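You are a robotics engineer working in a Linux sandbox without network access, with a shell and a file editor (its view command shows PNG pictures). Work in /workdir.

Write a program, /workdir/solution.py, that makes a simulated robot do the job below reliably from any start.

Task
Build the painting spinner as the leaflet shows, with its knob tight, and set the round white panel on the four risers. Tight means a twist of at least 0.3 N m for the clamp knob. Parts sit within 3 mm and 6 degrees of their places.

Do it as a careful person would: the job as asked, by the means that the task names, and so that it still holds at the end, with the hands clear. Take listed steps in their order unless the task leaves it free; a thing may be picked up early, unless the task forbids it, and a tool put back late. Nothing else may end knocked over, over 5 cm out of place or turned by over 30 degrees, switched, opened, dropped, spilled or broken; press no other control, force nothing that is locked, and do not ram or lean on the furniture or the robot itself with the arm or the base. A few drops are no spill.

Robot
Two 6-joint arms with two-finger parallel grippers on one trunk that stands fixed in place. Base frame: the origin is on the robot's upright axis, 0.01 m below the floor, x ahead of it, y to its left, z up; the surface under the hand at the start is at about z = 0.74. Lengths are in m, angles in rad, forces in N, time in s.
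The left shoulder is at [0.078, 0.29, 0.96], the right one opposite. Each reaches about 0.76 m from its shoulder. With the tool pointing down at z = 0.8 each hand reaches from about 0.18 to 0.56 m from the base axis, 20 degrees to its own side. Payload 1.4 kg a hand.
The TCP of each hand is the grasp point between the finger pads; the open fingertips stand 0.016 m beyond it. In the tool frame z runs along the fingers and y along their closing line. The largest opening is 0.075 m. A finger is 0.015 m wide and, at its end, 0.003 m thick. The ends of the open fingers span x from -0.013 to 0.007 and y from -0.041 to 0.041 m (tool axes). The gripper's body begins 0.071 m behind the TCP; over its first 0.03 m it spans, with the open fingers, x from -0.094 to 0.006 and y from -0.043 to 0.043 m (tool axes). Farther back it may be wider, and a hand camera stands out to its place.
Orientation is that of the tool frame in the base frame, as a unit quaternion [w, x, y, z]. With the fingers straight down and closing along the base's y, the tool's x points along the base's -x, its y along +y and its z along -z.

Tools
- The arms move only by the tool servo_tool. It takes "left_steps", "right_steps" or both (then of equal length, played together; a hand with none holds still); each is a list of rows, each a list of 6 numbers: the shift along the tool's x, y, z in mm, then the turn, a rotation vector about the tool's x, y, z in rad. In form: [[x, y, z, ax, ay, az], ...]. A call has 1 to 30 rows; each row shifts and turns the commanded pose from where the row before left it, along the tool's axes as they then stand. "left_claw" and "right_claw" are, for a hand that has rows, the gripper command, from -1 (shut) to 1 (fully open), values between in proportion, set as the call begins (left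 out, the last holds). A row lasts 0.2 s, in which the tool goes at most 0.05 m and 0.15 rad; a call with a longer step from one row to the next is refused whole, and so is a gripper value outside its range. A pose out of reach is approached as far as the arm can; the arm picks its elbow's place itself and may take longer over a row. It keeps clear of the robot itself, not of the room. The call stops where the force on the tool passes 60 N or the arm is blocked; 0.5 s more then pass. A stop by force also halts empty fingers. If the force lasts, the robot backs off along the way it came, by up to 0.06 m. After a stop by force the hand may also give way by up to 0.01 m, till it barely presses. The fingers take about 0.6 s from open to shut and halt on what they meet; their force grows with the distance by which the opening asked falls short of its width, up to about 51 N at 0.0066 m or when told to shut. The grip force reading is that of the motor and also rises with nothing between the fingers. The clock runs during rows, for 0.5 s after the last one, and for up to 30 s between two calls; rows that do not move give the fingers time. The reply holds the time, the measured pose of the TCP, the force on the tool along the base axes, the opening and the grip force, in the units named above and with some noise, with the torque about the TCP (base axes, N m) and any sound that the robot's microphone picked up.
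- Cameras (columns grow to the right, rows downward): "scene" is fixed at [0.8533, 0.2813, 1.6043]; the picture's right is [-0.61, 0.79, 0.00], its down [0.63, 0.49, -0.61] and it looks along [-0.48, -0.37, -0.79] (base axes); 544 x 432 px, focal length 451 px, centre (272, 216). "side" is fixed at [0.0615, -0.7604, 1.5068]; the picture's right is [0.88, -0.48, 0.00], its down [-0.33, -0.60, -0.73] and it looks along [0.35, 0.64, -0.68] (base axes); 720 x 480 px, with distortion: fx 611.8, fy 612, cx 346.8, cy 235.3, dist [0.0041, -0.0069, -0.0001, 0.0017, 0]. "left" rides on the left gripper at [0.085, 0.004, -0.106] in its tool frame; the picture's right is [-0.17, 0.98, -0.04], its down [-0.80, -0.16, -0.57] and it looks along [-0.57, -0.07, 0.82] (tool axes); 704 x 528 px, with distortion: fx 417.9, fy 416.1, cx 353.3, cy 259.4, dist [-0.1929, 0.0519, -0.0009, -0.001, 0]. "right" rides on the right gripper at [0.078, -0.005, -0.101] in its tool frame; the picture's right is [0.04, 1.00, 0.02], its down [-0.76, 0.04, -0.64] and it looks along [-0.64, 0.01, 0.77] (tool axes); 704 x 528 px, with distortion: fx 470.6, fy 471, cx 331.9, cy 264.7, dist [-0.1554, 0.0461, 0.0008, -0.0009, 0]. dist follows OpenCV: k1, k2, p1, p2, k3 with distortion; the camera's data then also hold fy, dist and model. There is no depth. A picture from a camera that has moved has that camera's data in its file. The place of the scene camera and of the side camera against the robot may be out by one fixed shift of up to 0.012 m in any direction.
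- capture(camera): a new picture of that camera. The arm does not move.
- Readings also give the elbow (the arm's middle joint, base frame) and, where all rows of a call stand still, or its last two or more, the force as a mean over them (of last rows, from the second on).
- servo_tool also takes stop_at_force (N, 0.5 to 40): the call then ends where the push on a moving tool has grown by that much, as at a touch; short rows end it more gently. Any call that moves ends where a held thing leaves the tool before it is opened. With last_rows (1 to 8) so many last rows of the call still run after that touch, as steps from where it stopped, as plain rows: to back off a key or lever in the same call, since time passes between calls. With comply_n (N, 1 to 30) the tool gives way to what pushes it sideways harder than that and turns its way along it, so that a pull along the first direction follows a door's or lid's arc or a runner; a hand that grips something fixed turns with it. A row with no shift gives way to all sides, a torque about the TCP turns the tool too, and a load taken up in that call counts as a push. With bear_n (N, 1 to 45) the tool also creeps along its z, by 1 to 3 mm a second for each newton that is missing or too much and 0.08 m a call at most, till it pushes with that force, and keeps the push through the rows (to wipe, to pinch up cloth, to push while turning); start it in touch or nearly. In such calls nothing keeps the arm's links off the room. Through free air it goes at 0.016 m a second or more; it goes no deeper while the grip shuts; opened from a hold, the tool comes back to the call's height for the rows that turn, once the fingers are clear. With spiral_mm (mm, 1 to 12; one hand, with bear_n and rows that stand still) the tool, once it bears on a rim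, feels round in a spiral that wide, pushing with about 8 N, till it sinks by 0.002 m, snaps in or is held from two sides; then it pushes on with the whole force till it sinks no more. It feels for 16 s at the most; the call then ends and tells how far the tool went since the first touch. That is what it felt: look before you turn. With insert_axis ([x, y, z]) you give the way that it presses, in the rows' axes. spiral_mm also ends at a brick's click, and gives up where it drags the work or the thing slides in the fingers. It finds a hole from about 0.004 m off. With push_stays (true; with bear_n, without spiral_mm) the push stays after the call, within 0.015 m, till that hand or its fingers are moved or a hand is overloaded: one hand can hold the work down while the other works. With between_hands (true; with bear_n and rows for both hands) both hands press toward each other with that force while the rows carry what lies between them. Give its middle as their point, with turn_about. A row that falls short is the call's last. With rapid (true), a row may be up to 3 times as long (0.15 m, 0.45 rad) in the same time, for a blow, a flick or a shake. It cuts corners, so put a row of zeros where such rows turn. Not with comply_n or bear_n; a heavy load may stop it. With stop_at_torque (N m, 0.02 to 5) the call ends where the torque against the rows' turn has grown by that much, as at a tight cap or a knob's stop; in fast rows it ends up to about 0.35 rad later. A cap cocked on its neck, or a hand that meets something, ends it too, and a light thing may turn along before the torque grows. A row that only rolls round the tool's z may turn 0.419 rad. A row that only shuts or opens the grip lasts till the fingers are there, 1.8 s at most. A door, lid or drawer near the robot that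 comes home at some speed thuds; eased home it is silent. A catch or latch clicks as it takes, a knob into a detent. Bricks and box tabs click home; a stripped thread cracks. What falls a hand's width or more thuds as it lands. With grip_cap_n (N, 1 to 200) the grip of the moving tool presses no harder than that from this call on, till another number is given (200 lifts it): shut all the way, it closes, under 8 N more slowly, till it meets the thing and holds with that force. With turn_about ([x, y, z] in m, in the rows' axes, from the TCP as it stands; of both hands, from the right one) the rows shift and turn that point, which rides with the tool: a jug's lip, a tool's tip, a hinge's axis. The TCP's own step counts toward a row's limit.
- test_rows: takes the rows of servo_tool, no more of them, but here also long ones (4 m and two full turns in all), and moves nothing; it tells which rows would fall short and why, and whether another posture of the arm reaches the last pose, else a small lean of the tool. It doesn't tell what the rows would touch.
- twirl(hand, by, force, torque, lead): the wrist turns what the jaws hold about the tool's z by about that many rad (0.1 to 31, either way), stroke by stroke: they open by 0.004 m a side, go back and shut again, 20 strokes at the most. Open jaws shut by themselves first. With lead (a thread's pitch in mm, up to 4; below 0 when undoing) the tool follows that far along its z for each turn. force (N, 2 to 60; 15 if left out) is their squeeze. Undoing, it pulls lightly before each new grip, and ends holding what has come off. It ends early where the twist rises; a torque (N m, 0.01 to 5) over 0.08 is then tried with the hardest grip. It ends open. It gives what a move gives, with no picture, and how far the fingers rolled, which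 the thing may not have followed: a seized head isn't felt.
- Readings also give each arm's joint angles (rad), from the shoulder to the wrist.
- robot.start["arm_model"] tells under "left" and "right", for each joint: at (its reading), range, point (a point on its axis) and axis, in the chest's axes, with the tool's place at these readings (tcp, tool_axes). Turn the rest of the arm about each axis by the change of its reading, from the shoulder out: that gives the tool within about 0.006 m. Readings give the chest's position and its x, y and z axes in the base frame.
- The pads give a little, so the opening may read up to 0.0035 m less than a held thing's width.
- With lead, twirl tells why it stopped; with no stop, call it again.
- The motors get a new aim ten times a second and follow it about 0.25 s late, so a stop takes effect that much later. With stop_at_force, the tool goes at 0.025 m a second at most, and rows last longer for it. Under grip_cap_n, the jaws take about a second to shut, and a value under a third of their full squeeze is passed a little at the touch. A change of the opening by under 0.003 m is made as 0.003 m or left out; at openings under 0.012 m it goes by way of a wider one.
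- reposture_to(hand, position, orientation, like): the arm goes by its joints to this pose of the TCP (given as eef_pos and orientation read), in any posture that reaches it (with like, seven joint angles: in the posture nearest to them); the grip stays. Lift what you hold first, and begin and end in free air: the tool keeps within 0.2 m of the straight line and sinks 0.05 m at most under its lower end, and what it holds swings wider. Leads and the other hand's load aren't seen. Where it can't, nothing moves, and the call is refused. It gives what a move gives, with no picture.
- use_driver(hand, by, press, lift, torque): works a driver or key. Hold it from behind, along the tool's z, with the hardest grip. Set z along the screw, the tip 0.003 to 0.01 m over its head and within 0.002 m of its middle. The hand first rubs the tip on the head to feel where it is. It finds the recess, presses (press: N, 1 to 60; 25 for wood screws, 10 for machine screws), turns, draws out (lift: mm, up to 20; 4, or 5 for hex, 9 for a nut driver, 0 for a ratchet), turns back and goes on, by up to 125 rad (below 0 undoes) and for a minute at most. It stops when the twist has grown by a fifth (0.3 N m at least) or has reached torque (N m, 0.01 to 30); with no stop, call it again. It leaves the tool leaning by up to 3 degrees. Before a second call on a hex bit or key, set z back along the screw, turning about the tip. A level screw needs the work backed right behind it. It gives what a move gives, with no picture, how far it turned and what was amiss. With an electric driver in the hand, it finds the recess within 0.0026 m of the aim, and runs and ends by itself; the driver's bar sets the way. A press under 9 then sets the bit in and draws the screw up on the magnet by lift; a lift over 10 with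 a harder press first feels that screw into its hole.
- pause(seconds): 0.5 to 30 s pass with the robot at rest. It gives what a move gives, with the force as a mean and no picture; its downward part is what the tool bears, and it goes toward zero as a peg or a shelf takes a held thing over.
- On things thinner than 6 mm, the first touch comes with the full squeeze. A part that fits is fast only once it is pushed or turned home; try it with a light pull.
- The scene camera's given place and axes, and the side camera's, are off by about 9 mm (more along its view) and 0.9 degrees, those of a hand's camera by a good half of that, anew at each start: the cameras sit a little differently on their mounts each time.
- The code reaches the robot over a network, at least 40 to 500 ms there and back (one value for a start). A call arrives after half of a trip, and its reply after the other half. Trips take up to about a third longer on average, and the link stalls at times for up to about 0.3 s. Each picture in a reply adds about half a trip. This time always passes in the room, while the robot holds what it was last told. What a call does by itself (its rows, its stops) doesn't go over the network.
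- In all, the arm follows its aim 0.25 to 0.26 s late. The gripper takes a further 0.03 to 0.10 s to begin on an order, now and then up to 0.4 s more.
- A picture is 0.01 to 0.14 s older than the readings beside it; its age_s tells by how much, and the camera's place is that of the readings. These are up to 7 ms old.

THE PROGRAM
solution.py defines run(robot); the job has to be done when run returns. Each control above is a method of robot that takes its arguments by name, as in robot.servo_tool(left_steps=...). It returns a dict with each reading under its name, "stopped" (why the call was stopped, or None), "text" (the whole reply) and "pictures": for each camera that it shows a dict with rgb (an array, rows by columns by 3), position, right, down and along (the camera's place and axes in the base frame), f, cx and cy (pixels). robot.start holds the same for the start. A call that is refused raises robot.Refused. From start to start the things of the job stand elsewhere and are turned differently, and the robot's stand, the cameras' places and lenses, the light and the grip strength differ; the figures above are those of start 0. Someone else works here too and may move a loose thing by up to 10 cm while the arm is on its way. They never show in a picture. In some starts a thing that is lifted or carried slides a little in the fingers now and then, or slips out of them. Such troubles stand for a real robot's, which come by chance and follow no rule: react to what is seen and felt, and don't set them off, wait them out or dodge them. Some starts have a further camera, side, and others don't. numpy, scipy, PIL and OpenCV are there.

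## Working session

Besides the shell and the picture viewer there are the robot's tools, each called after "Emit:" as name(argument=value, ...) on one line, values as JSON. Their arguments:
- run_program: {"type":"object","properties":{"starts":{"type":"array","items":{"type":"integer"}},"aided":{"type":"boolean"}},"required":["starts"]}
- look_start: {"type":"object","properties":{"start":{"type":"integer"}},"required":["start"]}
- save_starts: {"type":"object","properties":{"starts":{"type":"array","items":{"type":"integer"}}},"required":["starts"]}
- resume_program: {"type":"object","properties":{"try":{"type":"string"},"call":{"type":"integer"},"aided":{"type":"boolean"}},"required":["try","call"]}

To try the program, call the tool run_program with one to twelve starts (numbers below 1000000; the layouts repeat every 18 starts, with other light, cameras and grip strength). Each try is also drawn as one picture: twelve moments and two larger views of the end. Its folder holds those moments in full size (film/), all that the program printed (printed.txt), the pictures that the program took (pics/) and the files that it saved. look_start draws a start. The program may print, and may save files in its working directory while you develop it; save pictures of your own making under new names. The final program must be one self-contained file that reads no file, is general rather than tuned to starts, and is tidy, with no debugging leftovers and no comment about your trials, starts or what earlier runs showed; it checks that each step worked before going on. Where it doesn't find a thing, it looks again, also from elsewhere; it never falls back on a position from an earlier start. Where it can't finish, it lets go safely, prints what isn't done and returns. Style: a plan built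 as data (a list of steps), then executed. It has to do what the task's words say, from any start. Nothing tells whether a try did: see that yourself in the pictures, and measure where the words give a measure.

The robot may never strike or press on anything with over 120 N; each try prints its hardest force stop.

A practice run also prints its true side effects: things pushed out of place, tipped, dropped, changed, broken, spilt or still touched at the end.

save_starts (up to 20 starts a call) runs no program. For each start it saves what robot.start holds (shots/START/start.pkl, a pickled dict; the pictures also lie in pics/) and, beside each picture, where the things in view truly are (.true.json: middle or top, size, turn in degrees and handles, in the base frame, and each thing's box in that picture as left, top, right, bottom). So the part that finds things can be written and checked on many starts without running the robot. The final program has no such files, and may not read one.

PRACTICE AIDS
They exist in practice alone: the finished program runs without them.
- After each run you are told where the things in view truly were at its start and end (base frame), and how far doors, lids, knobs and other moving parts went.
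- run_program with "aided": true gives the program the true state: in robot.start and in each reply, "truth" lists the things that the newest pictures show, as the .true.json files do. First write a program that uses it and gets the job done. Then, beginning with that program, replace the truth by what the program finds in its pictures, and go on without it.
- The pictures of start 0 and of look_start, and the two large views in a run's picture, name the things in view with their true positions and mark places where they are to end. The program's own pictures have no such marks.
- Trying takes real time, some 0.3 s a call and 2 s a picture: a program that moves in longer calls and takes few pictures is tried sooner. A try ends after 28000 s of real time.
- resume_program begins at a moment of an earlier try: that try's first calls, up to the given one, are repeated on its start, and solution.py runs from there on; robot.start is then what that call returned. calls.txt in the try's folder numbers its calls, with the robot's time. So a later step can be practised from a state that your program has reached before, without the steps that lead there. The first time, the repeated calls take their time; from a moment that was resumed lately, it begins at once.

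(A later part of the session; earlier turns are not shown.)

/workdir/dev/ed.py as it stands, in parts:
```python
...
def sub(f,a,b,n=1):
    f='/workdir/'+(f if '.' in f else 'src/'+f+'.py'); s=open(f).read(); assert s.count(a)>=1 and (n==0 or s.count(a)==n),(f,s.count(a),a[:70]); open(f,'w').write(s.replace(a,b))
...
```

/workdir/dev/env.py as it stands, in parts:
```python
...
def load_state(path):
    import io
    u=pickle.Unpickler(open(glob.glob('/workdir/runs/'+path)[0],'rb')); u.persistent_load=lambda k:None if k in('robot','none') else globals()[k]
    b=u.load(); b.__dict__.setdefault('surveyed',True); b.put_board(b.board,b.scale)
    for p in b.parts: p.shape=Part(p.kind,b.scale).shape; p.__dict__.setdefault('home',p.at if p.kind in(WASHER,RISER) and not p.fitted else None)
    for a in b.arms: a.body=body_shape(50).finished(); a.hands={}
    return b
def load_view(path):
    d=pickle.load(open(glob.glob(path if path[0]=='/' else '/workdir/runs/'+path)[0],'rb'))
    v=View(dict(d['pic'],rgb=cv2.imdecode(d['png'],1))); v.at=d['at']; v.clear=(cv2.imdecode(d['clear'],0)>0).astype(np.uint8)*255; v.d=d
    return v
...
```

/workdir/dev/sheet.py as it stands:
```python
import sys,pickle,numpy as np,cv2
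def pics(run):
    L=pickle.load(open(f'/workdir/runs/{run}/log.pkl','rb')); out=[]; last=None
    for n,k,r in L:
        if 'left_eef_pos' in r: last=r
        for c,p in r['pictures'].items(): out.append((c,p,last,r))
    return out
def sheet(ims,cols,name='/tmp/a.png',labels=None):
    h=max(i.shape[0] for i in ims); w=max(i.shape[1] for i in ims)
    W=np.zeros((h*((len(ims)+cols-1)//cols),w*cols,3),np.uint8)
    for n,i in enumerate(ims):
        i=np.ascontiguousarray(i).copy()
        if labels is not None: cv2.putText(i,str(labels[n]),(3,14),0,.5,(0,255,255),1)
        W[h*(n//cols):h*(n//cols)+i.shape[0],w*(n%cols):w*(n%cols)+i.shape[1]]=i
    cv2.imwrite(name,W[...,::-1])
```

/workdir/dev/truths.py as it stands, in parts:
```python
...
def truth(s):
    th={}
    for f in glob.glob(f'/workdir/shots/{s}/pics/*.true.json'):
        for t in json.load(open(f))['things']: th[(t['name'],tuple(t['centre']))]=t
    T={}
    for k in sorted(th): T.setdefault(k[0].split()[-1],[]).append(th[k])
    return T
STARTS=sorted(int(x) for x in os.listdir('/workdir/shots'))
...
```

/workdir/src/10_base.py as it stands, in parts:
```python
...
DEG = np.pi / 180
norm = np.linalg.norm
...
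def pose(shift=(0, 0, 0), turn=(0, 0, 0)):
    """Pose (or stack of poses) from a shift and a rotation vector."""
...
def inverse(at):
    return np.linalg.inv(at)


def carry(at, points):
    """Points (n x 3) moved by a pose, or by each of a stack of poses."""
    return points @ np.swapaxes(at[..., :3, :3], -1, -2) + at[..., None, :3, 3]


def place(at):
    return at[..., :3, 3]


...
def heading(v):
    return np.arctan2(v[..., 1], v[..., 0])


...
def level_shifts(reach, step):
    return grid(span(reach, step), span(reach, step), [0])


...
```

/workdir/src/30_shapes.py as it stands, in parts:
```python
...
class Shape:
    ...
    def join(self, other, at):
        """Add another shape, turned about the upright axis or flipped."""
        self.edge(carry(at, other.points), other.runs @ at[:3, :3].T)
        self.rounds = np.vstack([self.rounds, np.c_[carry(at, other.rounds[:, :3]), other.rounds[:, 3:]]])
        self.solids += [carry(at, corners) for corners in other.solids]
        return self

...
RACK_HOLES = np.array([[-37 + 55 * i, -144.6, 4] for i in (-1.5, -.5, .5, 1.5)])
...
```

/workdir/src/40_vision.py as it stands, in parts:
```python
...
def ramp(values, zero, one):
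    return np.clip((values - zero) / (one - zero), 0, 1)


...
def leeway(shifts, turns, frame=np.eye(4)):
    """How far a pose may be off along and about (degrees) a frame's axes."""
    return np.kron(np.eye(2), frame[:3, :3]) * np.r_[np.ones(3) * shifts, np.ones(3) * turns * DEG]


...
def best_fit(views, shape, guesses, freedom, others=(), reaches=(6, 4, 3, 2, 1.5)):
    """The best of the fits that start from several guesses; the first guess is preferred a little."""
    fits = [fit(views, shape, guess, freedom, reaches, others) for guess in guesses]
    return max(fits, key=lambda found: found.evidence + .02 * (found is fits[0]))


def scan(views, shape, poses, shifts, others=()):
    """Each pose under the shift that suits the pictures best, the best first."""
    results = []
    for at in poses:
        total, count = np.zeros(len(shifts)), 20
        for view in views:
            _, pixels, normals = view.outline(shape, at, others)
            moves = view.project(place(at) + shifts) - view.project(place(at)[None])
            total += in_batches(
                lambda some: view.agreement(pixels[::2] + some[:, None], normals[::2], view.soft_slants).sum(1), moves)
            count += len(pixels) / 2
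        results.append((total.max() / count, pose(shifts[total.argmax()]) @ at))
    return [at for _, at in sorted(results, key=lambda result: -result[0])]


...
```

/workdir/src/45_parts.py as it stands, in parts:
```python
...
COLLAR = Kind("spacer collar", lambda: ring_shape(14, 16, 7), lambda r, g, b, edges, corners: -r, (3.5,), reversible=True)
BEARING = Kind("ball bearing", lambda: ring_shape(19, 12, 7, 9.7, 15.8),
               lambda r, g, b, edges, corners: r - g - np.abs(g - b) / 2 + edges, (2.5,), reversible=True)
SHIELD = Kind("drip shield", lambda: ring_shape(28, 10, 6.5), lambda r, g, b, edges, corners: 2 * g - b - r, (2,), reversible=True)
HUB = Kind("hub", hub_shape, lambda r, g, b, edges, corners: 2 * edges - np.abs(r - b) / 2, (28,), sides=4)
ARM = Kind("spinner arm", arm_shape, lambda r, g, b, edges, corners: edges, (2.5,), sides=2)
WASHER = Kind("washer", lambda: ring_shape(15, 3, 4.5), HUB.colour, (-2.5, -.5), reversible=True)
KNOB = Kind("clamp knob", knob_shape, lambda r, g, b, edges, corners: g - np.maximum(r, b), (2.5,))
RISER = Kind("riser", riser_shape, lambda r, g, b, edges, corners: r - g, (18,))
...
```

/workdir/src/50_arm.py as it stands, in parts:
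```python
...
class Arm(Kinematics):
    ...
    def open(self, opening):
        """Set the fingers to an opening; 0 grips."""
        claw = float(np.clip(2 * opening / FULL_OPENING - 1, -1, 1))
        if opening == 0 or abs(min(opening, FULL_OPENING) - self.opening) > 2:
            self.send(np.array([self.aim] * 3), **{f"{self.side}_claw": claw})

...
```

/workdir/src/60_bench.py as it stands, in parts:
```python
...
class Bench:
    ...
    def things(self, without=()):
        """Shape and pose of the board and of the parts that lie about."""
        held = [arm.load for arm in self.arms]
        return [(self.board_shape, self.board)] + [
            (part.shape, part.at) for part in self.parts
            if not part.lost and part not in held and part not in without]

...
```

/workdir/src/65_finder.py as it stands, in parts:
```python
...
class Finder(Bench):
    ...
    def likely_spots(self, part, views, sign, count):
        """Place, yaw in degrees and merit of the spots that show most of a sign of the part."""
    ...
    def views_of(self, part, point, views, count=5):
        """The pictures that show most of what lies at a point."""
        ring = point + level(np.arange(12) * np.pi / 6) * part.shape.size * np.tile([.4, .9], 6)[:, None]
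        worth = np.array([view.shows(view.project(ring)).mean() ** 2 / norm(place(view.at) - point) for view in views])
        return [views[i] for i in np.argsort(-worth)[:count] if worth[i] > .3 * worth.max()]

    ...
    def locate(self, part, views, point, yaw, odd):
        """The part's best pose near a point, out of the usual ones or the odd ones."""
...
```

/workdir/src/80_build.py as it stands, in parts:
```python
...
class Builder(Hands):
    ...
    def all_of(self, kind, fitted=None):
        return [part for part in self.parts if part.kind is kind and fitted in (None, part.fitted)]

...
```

```bash
cd /workdir && cat dev/ed.py dev/t_stock.py dev/t_seek.py dev/env.py; sed -n 100,223p src/30_shapes.py
```

```text
import re
def sub(f,a,b,n=1):
    f='/workdir/'+(f if '.' in f else 'src/'+f+'.py'); s=open(f).read(); assert s.count(a)>=1 and (n==0 or s.count(a)==n),(f,s.count(a),a[:70]); open(f,'w').write(s.replace(a,b))
def method(f,name,new):
    """replace a def (with its decorators) by new text"""
    f='/workdir/'+(f if '.' in f else 'src/'+f+'.py'); s=open(f).read()
    m=list(re.finditer(r'^( *)(@\w+\n\1)?def %s\('%name,s,re.M)); assert len(m)==1,(f,name,len(m)); m=m[0]; ind=len(m.group(1))
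    e=re.compile(r'\n+(?= {0,%d}\S)'%ind).search(s,m.end()); end=e.start() if e else len(s.rstrip('\n'))
    new=new.strip('\n')
    open(f,'w').write(s[:m.start()]+new+s[end:] if new else s[:m.start()].rstrip('\n')+s[end:])
exec(open('/workdir/dev/env.py').read())
def trace(*a):
    if os.environ.get('V'): print(*a)
def trace_fit(*a): pass
def none(*a): raise Trouble('x')
for run in sorted(sum([glob.glob('/workdir/runs/'+p) for p in sys.argv[1:]],[])):
    S=sorted(int(os.path.basename(f)[:-4]) for f in glob.glob(run+'/states/*.pkl'))
    if not S: continue
    r=run.split('/')[-1]; b=load_state(f'{r}/states/{S[0]}.pkl'); old=b.parts
    vs=[load_view(f) for f in sorted(glob.glob(run+'/views/*.pkl')) if int(f[-8:-4])<=S[0]]
    b.survey=lambda:vs; b.look_from_sides=none; t=time.time(); b.take_stock(); out=[]
    for p in b.parts:
        if p.lost: out.append('LOST '+p.kind.name); continue
        d=min([norm(place(p.at)-place(q.at))+abs(abs(p.at[2,2])-abs(q.at[2,2]))*20 for q in old if q.kind is p.kind and not q.lost] or [99])
        if d>1.5: out.append('%s %.1f'%(p.kind.name,d))
    print(r,'%.0fs'%(time.time()-t),out,flush=True)
"""t_seek.py RUN STATE kindword[:index] from to"""
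exec(open('/workdir/dev/env.py').read())
def trace_fit(tag,v,p,f,*m):
    print(tag,p.kind.name,'%.2f'%f.score,f.count,place(f.at).round(),'tilt %.0f'%(tilt(f.at)/DEG))
    cv2.imwrite('/tmp/a.png',np.hstack([zoom(x,[(p.shape,f.at)],place(f.at),p.shape.size*1.5+10) for x in b.views_of(p,place(f.at),vs)])[...,::-1])
run,st,w,a,z=sys.argv[1:6]; b=load_state(f'{run}/states/{st}.pkl'); w,_,i=w.partition(':')
vs=[load_view(f) for f in sorted(glob.glob(f'/workdir/runs/{run}/views/*.pkl')) if int(a)<=int(f[-8:-4])<=int(z)]
p=[p for p in b.parts if w in p.kind.name][int(i or 0)]; print('was',place(p.at)); p.lost=True; p.fitted=False
for x in b.arms: x.load=None
t=time.time(); f=b.spot(p,vs); print(time.time()-t)
if f: trace_fit('found',vs,p,f); print(untwist(f.at).tolist())
import glob,pickle,os,sys,time
sys.path.insert(0,'/workdir/dev')
for _f in sorted(glob.glob('/workdir/src/[1-8]*.py')): exec(compile(open(_f).read(),_f,'exec'))
from truths import truth,STARTS
from sheet import sheet
np.set_printoptions(precision=2,suppress=True,linewidth=200)
def start(s): return pickle.load(open(f'/workdir/shots/{s}/start.pkl','rb'))
def toolpose(r,h):
    w,x,y,z=r[h+'_orientation']; return pose(np.array(r[h+'_eef_pos'])*1e3,Rotation.from_quat([x,y,z,w]).as_rotvec())
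def show(v,items,z=1,mask=False):
    im=v.image*(.6+.4*v.clear[...,None]/255) +(1-v.clear[...,None]/255)*[0,0,50] if mask else v.image
    im=cv2.resize(im.clip(0,255).astype(np.uint8),None,fx=z,fy=z,interpolation=cv2.INTER_CUBIC)
    for it in items:
        for u in v.outline(it[0],it[1])[1]: cv2.circle(im,tuple(np.round(((u+.5)*z-.5)*16).astype(int)),11,it[2] if len(it)>2 else (0,255,0),-1,cv2.LINE_AA,4)
    return im
def zoom(v,items,p,mm=50,size=240):
    z=float(np.clip(size/(2*mm*v.focal[0]/norm(place(v.at)-p)),.5,6)); u=v.project(np.array(p)[None])[0]
    return cv2.getRectSubPix(show(v,items,z),(size,size),tuple(np.clip(u,0,[v.image.shape[1]-1,v.image.shape[0]-1])*z))[::-1,::-1]
def trace(*a): print(*a)
def trace_view(b,v,f,g): print(v.arm.side[0],'sc %.2f n%d'%(f.score,f.count),'chg %.1f %.2f'%(norm(g[:3]),norm(g[3:])/DEG),'trim %.1f %.2f'%(norm(v.arm.trim[:3]),norm(v.arm.trim[3:])/DEG),'s%.4f'%b.scale,place(b.board).round(1))
def load_state(path):
    import io
    u=pickle.Unpickler(open(glob.glob('/workdir/runs/'+path)[0],'rb')); u.persistent_load=lambda k:None if k in('robot','none') else globals()[k]
    b=u.load(); b.__dict__.setdefault('surveyed',True); b.put_board(b.board,b.scale)
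    for p in b.parts: p.shape=Part(p.kind,b.scale).shape; p.__dict__.setdefault('home',p.at if p.kind in(WASHER,RISER) and not p.fitted else None)
    for a in b.arms: a.body=body_shape(50).finished(); a.hands={}
    return b
def load_view(path):
    d=pickle.load(open(glob.glob(path if path[0]=='/' else '/workdir/runs/'+path)[0],'rb'))
    v=View(dict(d['pic'],rgb=cv2.imdecode(d['png'],1))); v.at=d['at']; v.clear=(cv2.imdecode(d['clear'],0)>0).astype(np.uint8)*255; v.d=d
    return v
def why(b,a,p,tool,op=None):
    poses=np.concatenate([raised(tool,[3,8]),backed(raised(tool,3),[20,APPROACH])]); h=a.hand(op or min(75,p.width+SPREAD)); read=a.reading(poses)
    wrist=carry(poses@inverse(read),a.bones(a.joints(read))[:,-3:])
    for n,s,at in [('board',b.board_shape,b.board),('room',b.room_shape,b.board)]+[(q.kind.name,q.shape,q.at) for q in b.parts if q is not p and q.at is not None]:
        g=h.apart(poses,s,at); w=s.distance(carry(inverse(at),wrist)).min(1)-42
        if min(g.min(),w.min())<8: print('  ',n,g,w)
    print('   trunk',h.apart(read,b.TRUNK,np.eye(4)))
SURVEYS=[1,3,6,8,9,12,13,14,16,25]
def survey_of(s,run='013',redo=False):
    d=f'/workdir/runs/{run}_start{s}'; b=load_state(f'{run}_start{s}/states/42.pkl'); vs=[load_view(f) for f in sorted(glob.glob(d+'/views/*.pkl'))]
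    T=pickle.load(open(d+'/truth.pkl','rb'))
    if redo:
        b.sightings=[]; b.surveyed=False; b.put_board(pose(place(b.board)+[10,5,5]),.96)
        for a in b.arms: a.errors=a.errors*0
        for v in vs*2:
            v.arm=b.arms[v.d['side']=='left']; v.read=v.d['read']; b.sightings=[x for x in b.sightings if x[1] is not v.read]; v.at=v.arm.truly(v.read)@v.arm.lens; b.register(v)
    r=np.array(sorted(t['centre'] for t in T if 'riser' in t['name']))*1e3; f=[t for t in T if 'foot' in t['name']][0]
    W=b.board@inverse(pose([f['centre'][0]*1e3,f['centre'][1]*1e3,f['foot_top_z'][0]*1e3],Z*heading(r[-1]-r[0])))
    for t in T: t['p']=carry(W,np.array([t['centre']])*1e3)[0]
    return b,vs,T,norm(r[-1]-r[0])/165
def servo(run):
    out=[]
    with open(f'/workdir/runs/{run}/servo.pkl','rb') as f:
        while True:
            try: out.append(pickle.load(f))
            except EOFError: return out
def why(b,a,p,grip,at=None):
    at=p.at if at is None else at; tool=at@grip
    poses=np.concatenate([raised(tool,[3,13,28]),backed(raised(tool,3),[20,APPROACH])]); h=a.hand(min(75,p.width(grip)+9)); read=a.reading(poses)
    wrist=carry(poses@inverse(read),a.bones(a.joints(read))[:,-3:]); out=[]
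    for n,s,w in [('board',b.board_shape,b.board),('room',b.room_shape,b.board)]+[(q.kind.name,q.shape,q.at) for q in b.parts if q is not p and q.at is not None]:
        g=h.apart(poses,s,w); ww=s.distance(carry(inverse(w),wrist)).min(1)-42; bb=a.body.apart(poses,s,w)
        if g.min()<2.5: out.append('%s hand%s'%(n,g.round()))
        if ww.min()<2.5: out.append('%s wrist%.0f'%(n,ww.min()))
        if bb.min()<4: out.append('%s body%.0f'%(n,bb.min()))
    t=h.apart(read,b.TRUNK,np.eye(4)).min()
    if t<3: out.append('trunk %.0f'%t)
    o=a.body.distance(carry(inverse(grip),p.shape.skin)).min()
    if o<4: out.append('own %.0f'%o)
    return '; '.join(out)
def explain(b,p,n=8):
    G,D=p.grips()
    for a in b.arms:
        s=b.strain(a,p.at@G,25); c=D[:,None]+s+4*np.abs((p.at@G)[...,2,1]); print(a.side,'reachable',np.isfinite(c).sum())
        for k in np.argsort(c,axis=None)[:n]:
            i=np.unravel_index(k,c.shape)
            if np.isfinite(c[i]): t=p.at@G[i]; print('  ',[int(x) for x in i],'c %.1f lean %.0f rel %.0f roll %.0f'%(c[i],180-tilt(t)/DEG,180-tilt(G[i])/DEG,np.arcsin(t[2,1])/DEG),'sq %.1f'%b.squeeze(a,p,p.at,G[i])[0],why(b,a,p,G[i]))
def top(b,size=520,extra=()):
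    im=np.full((int(size*.62),size,3),255,np.uint8); k=size/1350
    P=lambda p:np.c_[(700-p[:,1])*k,(850-p[:,0])*k].round().astype(np.int32)
    items=[(b.board_shape,b.board,(160,160,160)),(b.room_shape,b.board,(200,200,100)),(b.TRUNK,np.eye(4),(0,0,0))]+[(p.shape,p.at,(200,0,0) if 5<tilt(p.at)/DEG<175 else (0,0,200)) for p in b.parts]+[(*e,(0,160,0)) for e in extra]
    for s,at,c in items:
        for so in s.solids: cv2.polylines(im,[cv2.convexHull(P(carry(at,so)))],True,c,1,cv2.LINE_AA)
    for p in b.parts: cv2.putText(im,p.kind.name.split()[-1][0],tuple(P(place(p.at)[None])[0]+[6,-4]),0,.4,(0,0,0))
    for a in b.arms: cv2.circle(im,tuple(P(a.root[None])[0]),3,(0,0,0),-1); cv2.circle(im,tuple(P(a.root[None])[0]),int(600*k),(220,220,220),1)
    return im
                                    self.distance(carry(inverse(between[near]), other.skin)).min(1))
        return np.minimum(gaps, enough)

    def outline(self, eye):
        """Points on the edges that the eye sees, and the edges' directions there."""
        middle, radius, slope = self.rounds[:, :3], self.rounds[:, 3], self.rounds[:, 4]
        sight = eye - middle
        half = np.arccos(np.clip((radius + slope * sight[:, 2]) / norm(sight[:, :2], axis=1), -1, 1))
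        points, runs = [self.points], [self.runs]
        for sign in (-1, 1):
            out = level(heading(sight) + sign * half)
            points.append(middle + radius[:, None] * out)
            runs.append(unit(Z + slope[:, None] * out))
        points, runs = np.vstack(points), np.vstack(runs)
        seen = ~self.hides(points, eye) & (np.abs(dot(runs, unit(eye - points))) < .97)
        return points[seen], runs[seen]


# The kit at full size; the board's frame is on its top, in the middle of the foot.
BOARD_LOW, BOARD_HIGH = np.array([-180, -430, -16]), np.array([160, 430, 0])
FOOT_RADIUS, BOSS_TOP, SPINDLE_TOP = 75, 23, 88
HUB_PLATE, HUB_HEIGHT = 38, 62
ARM_HOLES, ARM_HEIGHT = (78, 106, 134), 14
RISER_PEG, RISER_SHOULDER, RISER_HEIGHT = 11, 37, 51
RACK_HOLES = np.array([[-37 + 55 * i, -144.6, 4] for i in (-1.5, -.5, .5, 1.5)])
WASHER_PEG = np.array([-39.5, 280, 14])
PANEL_STAND = 55


def board_shape():
    shape = Shape(9).box(BOARD_LOW, BOARD_HIGH, outlined=False)
    top = grid(*zip(BOARD_LOW[:2], BOARD_HIGH[:2]), [0])[[0, 1, 3, 2]]
    for a, b in zip(top, np.roll(top, 1, 0)):
        shape.line(a, b)
    shape.box(RACK_HOLES[0] + [-22, -13, -4], RACK_HOLES[-1] + [22, 13, 11])
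    return shape.cone(9, 0, 9, WASHER_PEG[2], WASHER_PEG[:2], outlined=False)


def foot_shape():
    shape = Shape(3.5).drum(FOOT_RADIUS, 0, 10).cone(FOOT_RADIUS, 10, 20, 17.3, outlined=False)
    return shape.drum(20, 17.3, BOSS_TOP).cone(5.9, BOSS_TOP, 5.9, SPINDLE_TOP - 1.6).circle(4.3, SPINDLE_TOP)


def room_shape(scale, clutter):
    """The table, raised by the height of what may lie on it unseen, and the leaflet behind the board."""
    shape = Shape().box((-600, -900, -100), (600, 1200, BOARD_LOW[2] + clutter), outlined=False)
    leaflet = [grid((x, 400), (-210, 210), [z]) for x, z in ((188, -16), (290, 300))]
    return shape.solid(np.vstack(leaflet)).finished(scale)


def trunk_shape():
    """The beam that bears the arms, with the distance that the robot keeps from it, and the space by the wall."""
    shape = Shape(25).box((-160, -470, 775), (160, 470, 885))
    return shape.box((-300, -1000, 0), (1000, -800, 1500), outlined=False).finished()


def ring_shape(radius, height, *marks):
    shape = Shape(max(1.8, radius / 22)).drum(radius, 0, height)
    for mark, z in product(marks, (0, height)):
        shape.circle(mark, z)
    return shape


def hub_shape():
    shape = Shape().cone(18, 0, 18, 33).circle(18, 0).box((-26, -26, 33), (26, 26, HUB_PLATE))
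    square = np.array([X + Y, Y - X, -X - Y, X - Y])
    for post in 19.35 * square:
        low, high, cap = (post + half * square + z * Z for half, z in ((6.65, HUB_PLATE), (6.65, 44.5), (4.65, 47.3)))
        shape.solid(np.vstack([low, high, cap]))
        for i in range(4):
            shape.line(low[i], high[i]).line(high[i], high[i - 1]).line(cap[i], cap[i - 1])
            if norm((low[i] + low[i - 1])[:2] / 2) < norm(post):
                shape.line(low[i], low[i - 1])
    shape.spacing = 1.5
    return shape.cone(3.8, HUB_PLATE, 3.8, HUB_HEIGHT).circle(3, HUB_HEIGHT)


def arm_shape():
    """An arm with its notch up."""
    shape = Shape(4).box((12.5, -12, 0), (150, 12, ARM_HEIGHT)).box((-150, -12, 0), (-12.5, 12, ARM_HEIGHT))
    shape.box((-13, -12, 0), (13, 12, ARM_HEIGHT / 2)).circle(4.3, 0).circle(4.3, ARM_HEIGHT / 2)
    for x, sign, z in product(ARM_HOLES, (-1, 1), (0, ARM_HEIGHT)):
        shape.circle(4.3, z, sign * x)
    return shape


def knob_shape():
    shape = Shape(1.8).cone(16, 0, 16, 11.3).cone(16, 11.3, 15.5, 14.5).cone(15.5, 14.5, 5, 17, outlined=False)
    return shape.circle(16, 0).circle(15.5, 14.5).circle(4.5, 0)


def riser_shape():
    shape = Shape(2).drum(13, RISER_PEG, RISER_SHOULDER).cone(3.5, 0, 4, RISER_PEG, outlined=False)
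    return shape.cone(5, RISER_SHOULDER, 5, 43).cone(5, 43, 2, RISER_HEIGHT)


# A finger in the tool's axes, its pad at y = 0, and the edges of it that its camera sees.
FINGER = np.array([[-44, 0, -39], [-8.2, 0, 14.6], [4.8, 0, 15.9], [6.1, 2.5, 15.5],
                   [8.8, 5.75, -15.2], [11.35, 15.4, -44.9], [12.3, 0, -59.5]])
FINGER_EDGES = ((0, 1), (1, 2), (2, 3), (3, 4), (4, 5), (2, 6))
FINGER_SECTIONS = ((-7.5, 6, 2.6, 15.8), (-28.2, 8.8, 5.8, -15.2), (-62, 13, 22.2, -66))
PAD = np.array([-1, 0, 11])  # the middle of the pads' ends
FULL_OPENING = 75


def body_shape(opening):
    """The gripper without its fingers, with its camera and the camera's bracket."""
    half = max(46, opening / 2 + 23)
    shape = Shape().box((-102, -half, -100), (18, half, -65), outlined=False)
    shape.cone(35, -200, 35, -100, (-44, 0), outlined=False).box((-20, -7, -128), (84, 7, -112), outlined=False)
    return shape.solid(carry(pose((84, 0, -120), -40 * DEG * Y), grid(*[(-12, 12)] * 3)))


def hand_shape(opening):
    shape = body_shape(opening)
    for sign in (-1, 1):
        def spread(points):
            return (points + opening / 2 * Y) * [1, sign, 1]
        for a, b in FINGER_EDGES:
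            shape.line(*spread(FINGER[[a, b]]))
        sections = [spread(grid((x0, x1), (0, thick), [z])) for x0, x1, thick, z in FINGER_SECTIONS]
        shape.solid(np.vstack(sections[:2])).solid(np.vstack(sections[1:]))
    return shape.finished()
```

```bash
cd /workdir && cat dev/fake.py build.py; ls runs | tail -30; df -h /workdir | tail -1
```

```text
"""planning-only run with perfect perception"""
exec(open('/workdir/dev/env.py').read())
import traceback as _tb
exec(compile(open('/workdir/src/90_run.py').read(),'90_run','exec'))
LOG=[]; V=os.environ.get('V')
def trace(*a):
    if V: print(*a)
    if a[0]=='take': LOG.append('%s:%s%.1f/%.0f/%.0f'%(a[1].split()[-1][:4],a[2][0],a[3],a[5],a[6]))
    if a[0]=='spin': LOG.append('spin%.0f'%a[1])
    if a[0]=='brace': LOG.append('br%d'%a[1])
    if a[0]=='take panel': LOG.append('pan%.1f'%a[1])
    if a[0]=='TROUBLE': LOG.append('\n  !! %s %s\n'%(a[2],a[3][-3:]))
def trace_fit(*a): pass
def true_of(*a): return ''
def checkpoint(*a): pass
class R:
    class Refused(Exception): pass
def send(s,aims,**o):
    if s.slack(s.joints(aims)).min()<-.0: raise Trouble('OUT OF REACH %s %s %s'%(s.side,(s.joints(aims)/DEG).round().tolist(),[(f.name,f.lineno) for f in _tb.extract_stack()][-7:-3]))
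    s.aim=s.read=aims[-1]; s.force=np.zeros(3); s.moment=np.array([0,0,s.b.knob_turned/20*(s.b.knob_twist<.55 and not o)])
    for k,v in o.items(): s.opening=max((v+1)*37.5,5)
Arm.send=send; Arm.holds=lambda s,w=None:True
Builder.look=lambda s,a,at_load=False:None
Builder.sight_spinner=lambda *a:None; Builder.sight_load=lambda *a:True; Builder.sits=lambda *a:True
def confirm(s,p,v,g,r=0): p.at,p.lost=g,False; return True
def search(s,p): p.at,p.lost=p.settled(p.at,s.board[2,3]),False
Builder.confirm=confirm; Builder.search=search
_sa=Hands.set_aside
def sa(s,plan): _sa(s,plan); LOG.append('ASIDE(%.0f>%.0f)'%(tilt(plan.goal)/DEG,tilt(plan.part.at)/DEG))
Hands.set_aside=sa
_dr=Hands.drag
def dr(s,plan): LOG.append('DRAG%s'%(place(plan.goal)-place(plan.part.at))[:2].round()); _dr(s,plan); plan.part.at=plan.goal
Hands.drag=dr
def scan(v,sh,poses,*a): return poses
def fit(v,sh,at,*a): return Fit(at,.7,500,3,None)
def best_fit(v,sh,g,*a): return fit(v,sh,g[0])
NAMES=dict(foot=FOOT,riser=RISER,washer=WASHER,panel=PANEL,knob=KNOB,shield=SHIELD,bearing=BEARING,arm=ARM,hub=HUB,collar=COLLAR)
def state(s):
    if os.path.exists(f'/workdir/runs/S/{s}.pkl'): b=load_state(f'S/{s}.pkl')
    else:
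        b=load_state('S/%d.pkl'%SURVEYS[s%10]); T=truth(s); r=np.array([t['centre'] for t in T['riser']])*1e3; sc=norm(r[-1]-r[0])/165
        Rz=pose(turn=Z*heading(r[-1]-r[0])); b.put_board(pose(r.mean(0)-sc*(Rz[:3,:3]@RACK_HOLES.mean(0)+25.5*Z))@Rz,sc); b.parts=[]
        for n,k in NAMES.items():
            for t in T.get(n,[0]):
                p=Part(k,sc); p.lost=False; b.parts.append(p)
                if k is FOOT: p.at=raised(b.board,p.height/2); continue
                c=np.array(t['centre'])*1e3; ti=t['tilt']; p.at=pose(c,Z*t['yaw']*DEG)@rolls(X,ti)
                if 3<ti<70:
                    l=carry(inverse(b.board),c[None])[0]/sc; d=np.array([-X,-Y,X,Y])[np.abs(np.r_[l[:2]-BOARD_LOW[:2],l[:2]-BOARD_HIGH[:2]]).argmin()]
                    p.at=pose(c,np.cross(Z,Rz[:3,:3]@d)*ti*DEG)
                elif k is HUB and ti>70: p.at=pose(c,Z*(t['yaw']+180)*DEG)@rolls(X,ti)
                elif ti==90 and s%18==14: p.at[:3,:3]=load_state('S/14.pkl').all_of(k)[0].at[:3,:3]
    b.robot=R
    for a in b.arms: a.b=b; a.aim=a.read=a.forward(b.parked(a)); a.opening=75
    return b
def go(b,steps):
    for st in steps:
        if not carry_out(b,*st): LOG.append('FAILED '+st[0]); return False
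    return True
ATTEMPTS=2
_tr=Bench.travel
def parts_room(b,a,q):
    tools=nudged(a.truly(a.forward(q)),a.trim); sh=[('hand',a.hand(),tools)]+([('load',a.load.shape,tools@inverse(a.grip))] if a.load else []); o={}
    for n,s,w in [('board',b.board_shape,b.board),('room',b.room_shape,b.board),('trunk',b.TRUNK,np.eye(4))]+[(p.kind.name,p.shape,p.at) for p in b.parts if p is not a.load]:
        for m,h,P in sh: o[m,n]=np.minimum(o.get((m,n),99),h.apart(P,s,w))
        if n!='trunk': o['wrist',n]=np.minimum(o.get(('wrist',n),99),s.distance(carry(inverse(w),a.bones(q)[:,-3:])).min(1)-42)
    o['other','']=b.room_between(a,q,[x[1:] for x in sh])
    return {k:v.round().astype(int).tolist() for k,v in o.items() if v.min()<12}
def tr(b,a,goal):
    try: return _tr(b,a,goal)
    except Trouble:
        if os.environ.get('W'): print('from',place(a.at).round(),(a.joints(a.aim)/DEG).round(),'to',place(goal).round(),(a.joints(a.reading(goal))/DEG).round(),[len(b.retreats(a,x)) for x in (a.aim,a.reading(goal))],parts_room(b,a,np.linspace(a.joints(a.aim),a.joints(a.reading(goal)),12)))
        raise
Bench.travel=tr
if __name__=='__main__':
  for s in map(int,sys.argv[1:]):
    t0=time.time(); LOG.clear(); b=state(s); go(b,PLAN[1:]); print(s,' '.join(LOG),'%.0fs'%(time.time()-t0),flush=True)
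"""build.py            -> clean solution.py
   build.py dev [script] [state.pkl] -> with the harness"""
import glob,sys,re,base64,zlib,os
os.chdir('/workdir')
src=''.join(open(f).read() for f in sorted(glob.glob('src/*.py')))
if len(sys.argv)==1:
    src=''.join(l for l in src.splitlines(True) if not l.rstrip().endswith('# dev'))
else:
    src+=open('dev/harness.py').read()+'STATE=None\n'
    for a in sys.argv[2:]:
        if a.endswith('.pkl'): src+='STATE=%r\n_D.calls=%s\n'%(base64.b64encode(zlib.compress(open(a,'rb').read())).decode(),os.path.basename(a)[:-4])
        else: src+=open(a).read()
compile(src,'solution.py','exec'); open('solution.py','w').write(src); print(len(src.splitlines()),'lines',len(src),'chars')
024_start8
025_start12
025_start16
025_start3
025_start8
026_start108
026_start109
026_start112
026_start113
026_start114
026_start117
027_start113
028_start113
029_start113
030_start110
030_start115
030_start118
030_start119
030_start121
030_start122
030_start123
030_start125
031_start111
031_start116
031_start120
031_start124
031_start128
031_start136
031_start143
S
/dev/vda        252G  6.4G   75G   8% /
```

```bash
cd /workdir && cat > /tmp/e.py <<'EOF'
exec(open('/workdir/dev/ed.py').read())
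sub('45_parts','lambda r, g, b, edges, corners: 2 * edges - np.abs(r - b) / 2, (28,), sides=4)','lambda r, g, b, edges, corners: (corners + edges) * ramp(np.abs(r - b), .5, .15), (28,), sides=4)')
sub('40_vision','''def scan(views,''','''def rescored(views, shape, found, others):
    """A fit with the score that it gets where each picture may be a little off."""
    fits = []
    for view in views:
        guess = scan([view], shape, [found.at], level_shifts(3, 1), others)[0]
        fits.append(best_fit([view], shape, [found.at, guess], leeway(1.5, .1), others, (3, 2, 1.5)))
    scores, counts, witnesses = np.array([(each.score, each.count, each.witnesses) for each in fits]).T
    return replace(found, score=scores @ counts / (counts.sum() + 1), witnesses=witnesses.sum())


def scan(views,''')
EOF
python /tmp/e.py
cat > dev/t_loose.py <<'EOF'
"""strict and loose scores of true and false candidates"""
exec(open('/workdir/dev/env.py').read())
def trace_fit(*a): pass
kinds=dict(hub=HUB,collar=COLLAR,washer=WASHER,bearing=BEARING,arm=ARM,riser=RISER,knob=KNOB,shield=SHIELD)
for run in sorted(sum([glob.glob('/workdir/runs/'+p) for p in sys.argv[2:]],[])):
    S=sorted(int(os.path.basename(f)[:-4]) for f in glob.glob(run+'/states/*.pkl'))
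    if not S: continue
    r=run.split('/')[-1]; b=load_state(f'{r}/states/{S[0]}.pkl')
    vs=[load_view(f) for f in sorted(glob.glob(run+'/views/*.pkl')) if int(f[-8:-4])<=S[0]]
    for w in sys.argv[1].split(','):
        p=b.all_of(kinds[w])[0]; true=None if p.lost else place(p.at); out=[]
        for point,yaw,merit in b.likely_spots(p,vs,b.contrast,5):
            f=b.locate(p,vs,point,yaw,False)
            if not f: continue
            g=rescored(b.views_of(p,point,vs),p.shape,f,b.things([p]))
            ok=true is not None and norm(place(f.at)-true)<8
            l=carry(inverse(b.board),place(f.at)[None])[0]/b.scale
            out.append('%s m%.2f %.2f/%d>%.2f/%d%s'%('T' if ok else 'f',merit,f.evidence,f.witnesses,g.evidence,g.witnesses,'' if ok or g.evidence<.2 else '@%d,%d'%(l[0],l[1])))
        print(r[9:],w,' | '.join(out),flush=True)
EOF
export OMP_NUM_THREADS=1; (python dev/t_loose.py hub '02[56]_*' '030_start11*' > /tmp/l1.txt 2>&1 &  python dev/t_loose.py hub '030_start12*' '031_*' > /tmp/l2.txt 2>&1; wait); cat /tmp/l1.txt /tmp/l2.txt
```

```text
12 hub f m0.57 -0.02/0>-0.01/0 | T m0.44 0.31/4>0.43/5 | f m0.31 0.00/0>0.00/0 | f m0.31 -0.00/0>-0.00/0 | f m0.29 0.07/0>0.08/0
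16 hub T m0.42 0.38/5>0.38/5 | f m0.37 -0.01/0>0.00/0 | f m0.35 0.06/1>0.07/1 | f m0.30 0.05/0>0.07/1 | f m0.30 0.08/0>0.11/0
3 hub T m0.42 0.34/5>0.36/5 | f m0.33 0.10/1>0.11/1 | f m0.21 0.06/0>0.07/0 | f m0.19 0.02/0>0.02/0 | f m0.18 0.01/0>0.03/0
8 hub T m0.43 0.36/5>0.38/5 | f m0.30 0.00/0>0.03/0 | f m0.30 0.08/0>0.11/1 | f m0.29 0.14/1>0.15/2 | f m0.28 0.13/1>0.13/1
108 hub T m0.46 0.40/5>0.44/5 | f m0.27 0.02/0>0.05/0 | f m0.25 0.02/0>0.02/0 | f m0.25 0.07/1>0.08/1 | f m0.22 -0.00/0>0.02/0
109 hub T m0.49 0.39/5>0.41/5 | f m0.42 0.01/0>0.04/0 | f m0.41 0.05/0>0.07/0 | f m0.34 -0.02/0>-0.00/0 | f m0.30 0.06/0>0.06/0
112 hub f m0.32 0.15/3>0.26/3@55,398 | f m0.31 0.13/1>0.13/1 | f m0.26 -0.04/0>-0.01/0 | f m0.24 0.22/3>0.23/3@183,21 | f m0.24 0.08/0>0.09/0
113 hub f m0.49 0.11/1>0.10/1 | T m0.48 0.39/5>0.44/5 | f m0.31 0.04/0>0.07/1 | f m0.31 0.05/1>0.07/1 | f m0.26 0.04/0>0.07/1
114 hub T m0.52 0.38/5>0.44/5 | f m0.34 0.14/2>0.17/2 | f m0.29 0.01/1>0.03/1 | f m0.27 0.03/0>0.04/0 | f m0.26 0.12/2>0.14/2
117 hub T m0.54 0.37/5>0.40/5 | f m0.29 0.12/1>0.13/1 | f m0.28 0.07/0>0.08/0 | f m0.21 -0.02/0>0.00/0 | f m0.20 0.11/2>0.12/2
110 hub f m0.50 -0.03/0>-0.02/0 | T m0.48 0.36/4>0.39/4 | f m0.33 0.07/0>0.09/0 | f m0.30 0.07/0>0.08/0 | f m0.27 0.08/1>0.08/1
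115 hub T m0.56 0.37/5>0.39/5 | f m0.37 0.08/0>0.09/0 | f m0.30 0.09/0>0.09/0 | f m0.25 0.12/0>0.14/2 | f m0.24 0.03/0>0.03/0
118 hub f m0.50 0.11/1>0.12/1 | f m0.44 -0.02/0>0.02/0 | T m0.41 0.31/5>0.37/5 | f m0.36 -0.01/0>-0.01/0 | f m0.36 0.02/0>0.06/1
119 hub f m0.42 0.02/0>0.01/0 | f m0.39 0.08/1>0.11/2 | T m0.34 0.45/5>0.48/5 | f m0.26 0.02/0>0.03/0 | f m0.24 0.12/2>0.11/2
121 hub T m0.42 0.36/5>0.42/5 | f m0.33 0.08/1>0.09/1 | f m0.32 0.00/0>0.00/0 | f m0.27 -0.00/0>-0.00/0 | f m0.24 -0.03/0>-0.03/0
122 hub T m0.53 0.33/5>0.34/5 | f m0.29 0.01/0>0.01/0 | f m0.28 -0.02/0>0.00/0 | f m0.26 0.02/0>0.05/0 | f m0.26 0.01/0>0.01/0
123 hub T m0.55 0.34/5>0.37/5 | f m0.36 0.12/1>0.14/1 | f m0.31 -0.01/0>0.01/0 | f m0.18 0.04/0>0.04/0 | f m0.17 0.01/0>0.01/0
111 hub T m0.38 0.28/3>0.41/5 | f m0.27 0.06/1>0.07/1 | f m0.21 0.08/1>0.09/1 | f m0.19 0.04/0>0.04/0 | f m0.16 0.00/0>0.00/0
116 hub f m0.33 -0.01/0>-0.00/0 | T m0.32 0.34/4>0.35/4 | f m0.31 0.10/0>0.11/0 | f m0.27 0.03/0>0.05/0 | f m0.26 -0.02/0>-0.02/0
120 hub f m0.50 0.06/0>0.06/0 | T m0.49 0.31/4>0.42/5 | f m0.49 -0.01/0>-0.00/0 | f m0.28 0.07/1>0.09/1 | f m0.26 0.01/0>0.03/0
124 hub T m0.47 0.37/5>0.37/5 | f m0.46 0.08/1>0.11/1 | f m0.42 -0.02/0>-0.02/0 | f m0.39 0.07/0>0.08/0 | f m0.26 0.03/0>0.07/0
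128 hub f m0.56 -0.01/0>0.00/0 | T m0.46 0.32/5>0.39/5 | f m0.32 0.08/1>0.09/1 | f m0.32 0.06/0>0.13/2 | f m0.28 0.03/1>0.04/1
136 hub f m0.40 0.08/1>0.10/1 | f m0.38 0.15/2>0.17/2 | T m0.37 0.32/5>0.37/5 | f m0.25 0.05/0>0.07/0 | f m0.23 -0.02/0>-0.01/0
143 hub T m0.49 0.34/4>0.37/4 | f m0.35 0.02/0>0.03/0 | f m0.30 0.06/1>0.07/1 | f m0.24 -0.01/0>0.00/0 | f m0.20 -0.01/0>0.01/0
```

```bash
cd /workdir && cat dev/truths.py; cat > /tmp/t.py <<'EOF'
exec(open('/workdir/dev/env.py').read())
import json
for s in STARTS[:20]:
    T=truth(s)
    r=np.array([t['centre'] for t in T['riser']])*1e3; sc=norm(r[-1]-r[0])/165
    Rz=pose(turn=Z*heading(r[-1]-r[0])); B=pose(r.mean(0)-sc*(Rz[:3,:3]@RACK_HOLES.mean(0)+25.5*Z))@Rz
    print(s,list(T.keys()) if s==0 else '',place(B).round(),'%.3f'%sc, '%.1f'%(heading(B[:3,0])/DEG),[ (carry(inverse(B),np.array([t['centre']])*1e3)[0]/sc).round().tolist()+[t.get('size')] for k in T if 'lea' in k or 'sheet' in k or 'card' in k for t in T[k]])
EOF
python /tmp/t.py; ls runs/031_start116 runs/031_start116/states
```

```text
import json,glob,os,sys,numpy as np
def truth(s):
    th={}
    for f in glob.glob(f'/workdir/shots/{s}/pics/*.true.json'):
        for t in json.load(open(f))['things']: th[(t['name'],tuple(t['centre']))]=t
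    T={}
    for k in sorted(th): T.setdefault(k[0].split()[-1],[]).append(th[k])
    return T
STARTS=sorted(int(x) for x in os.listdir('/workdir/shots'))
if __name__=='__main__':
  for s in sorted(STARTS,key=lambda s:(s%18,s)):
    T=truth(s); r=np.array([t['centre'] for t in T['riser']]); d=r[-1]-r[0]; sc=np.linalg.norm(d)/.156; d/=np.linalg.norm(d); n=np.array([-d[1],d[0],0])
    o='%2d s%.3f '%(s,sc)
    if 'foot' in T:
        f=np.array(T['foot'][0]['centre']); L=lambda p:'(%d,%d)'%((p-f)@d/sc*1e3,(p-f)@n/sc*1e3)
        o+='foot %.2f %.2f dR %.2f ris%s pan%s wash%s'%(f[0],f[1],np.hypot(f[0]-.06,f[1]+.3),L(r.mean(0)),L(np.array(T['panel'][0]['centre'])),L(np.array(T['washer'][0]['centre'])))
    else: o+='ris %.2f %.2f'%tuple(r.mean(0)[:2])
    for k in('collar','bearing','shield','hub','knob','arm'):
        if k not in T: o+=' NO'+k
        for t in T.get(k,[]):
            c=t['centre']; dl=min(np.hypot(c[0]-.06,c[1]-.3),np.hypot(c[0]-.06,c[1]+.3))
            if t['tilt']>2 and not(k=='arm' and t['tilt']>177): o+=' %s:%d'%(k,t['tilt'])
            if dl>.58: o+=' %s@%.2f'%(k,dl)
    o+=' A'+str([t['tilt'] for t in T['arm']])
    print(o)
0 ['bearing', 'knob', 'shield', 'riser', 'panel', 'collar', 'arm', 'foot', 'hub', 'board', 'washer'] [ 464. -158.  755.] 0.949 5.1 []
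1  [404. -87. 738.] 0.933 0.7 [[304.0, -26.0, 127.0, [0.423, 0.194, 0.267]]]
2  [ 525. -138.  754.] 0.976 1.8 []
3  [392. -38. 747.] 0.958 0.4 [[304.0, 9.0, 128.0, [0.435, 0.199, 0.275]]]
4  [525. -84. 736.] 0.976 -0.7 []
5  [544. -47. 743.] 0.928 6.8 []
6  [ 457. -153.  742.] 0.931 -4.9 []
8  [ 507. -126.  748.] 0.922 1.5 []
9  [ 504. -164.  749.] 0.996 3.5 []
10  [469. -56. 747.] 0.976 1.4 []
11  [491. -80. 739.] 0.952 -0.4 []
12  [570. -89. 755.] 0.943 -4.8 []
13  [508. -71. 746.] 0.958 -1.8 []
14  [482. -61. 749.] 0.943 5.2 []
15  [473. -81. 740.] 0.946 -0.7 []
16  [ 507. -230.  736.] 0.942 -4.1 []
17  [ 427. -200.  748.] 1.000 -6.3 [[293.0, 0.0, 120.0, [0.428, 0.196, 0.27]]]
18  [ 464. -158.  755.] 0.949 5.1 []
19  [404. -87. 738.] 0.933 0.7 [[304.0, -26.0, 127.0, [0.423, 0.194, 0.267]]]
20  [ 525. -138.  754.] 0.976 1.8 []
runs/031_start116:
calls.txt
film
film.png
fits
pics
printed.txt
servo.pkl
solution.py
states
trace.txt
views

runs/031_start116/states:
127.pkl
158.pkl
213.pkl
246.pkl
280.pkl
310.pkl
474.pkl
48.pkl
505.pkl
538.pkl
570.pkl
583.pkl
611.pkl
662.pkl
672.pkl
684.pkl
696.pkl
708.pkl
720.pkl
84.pkl
```

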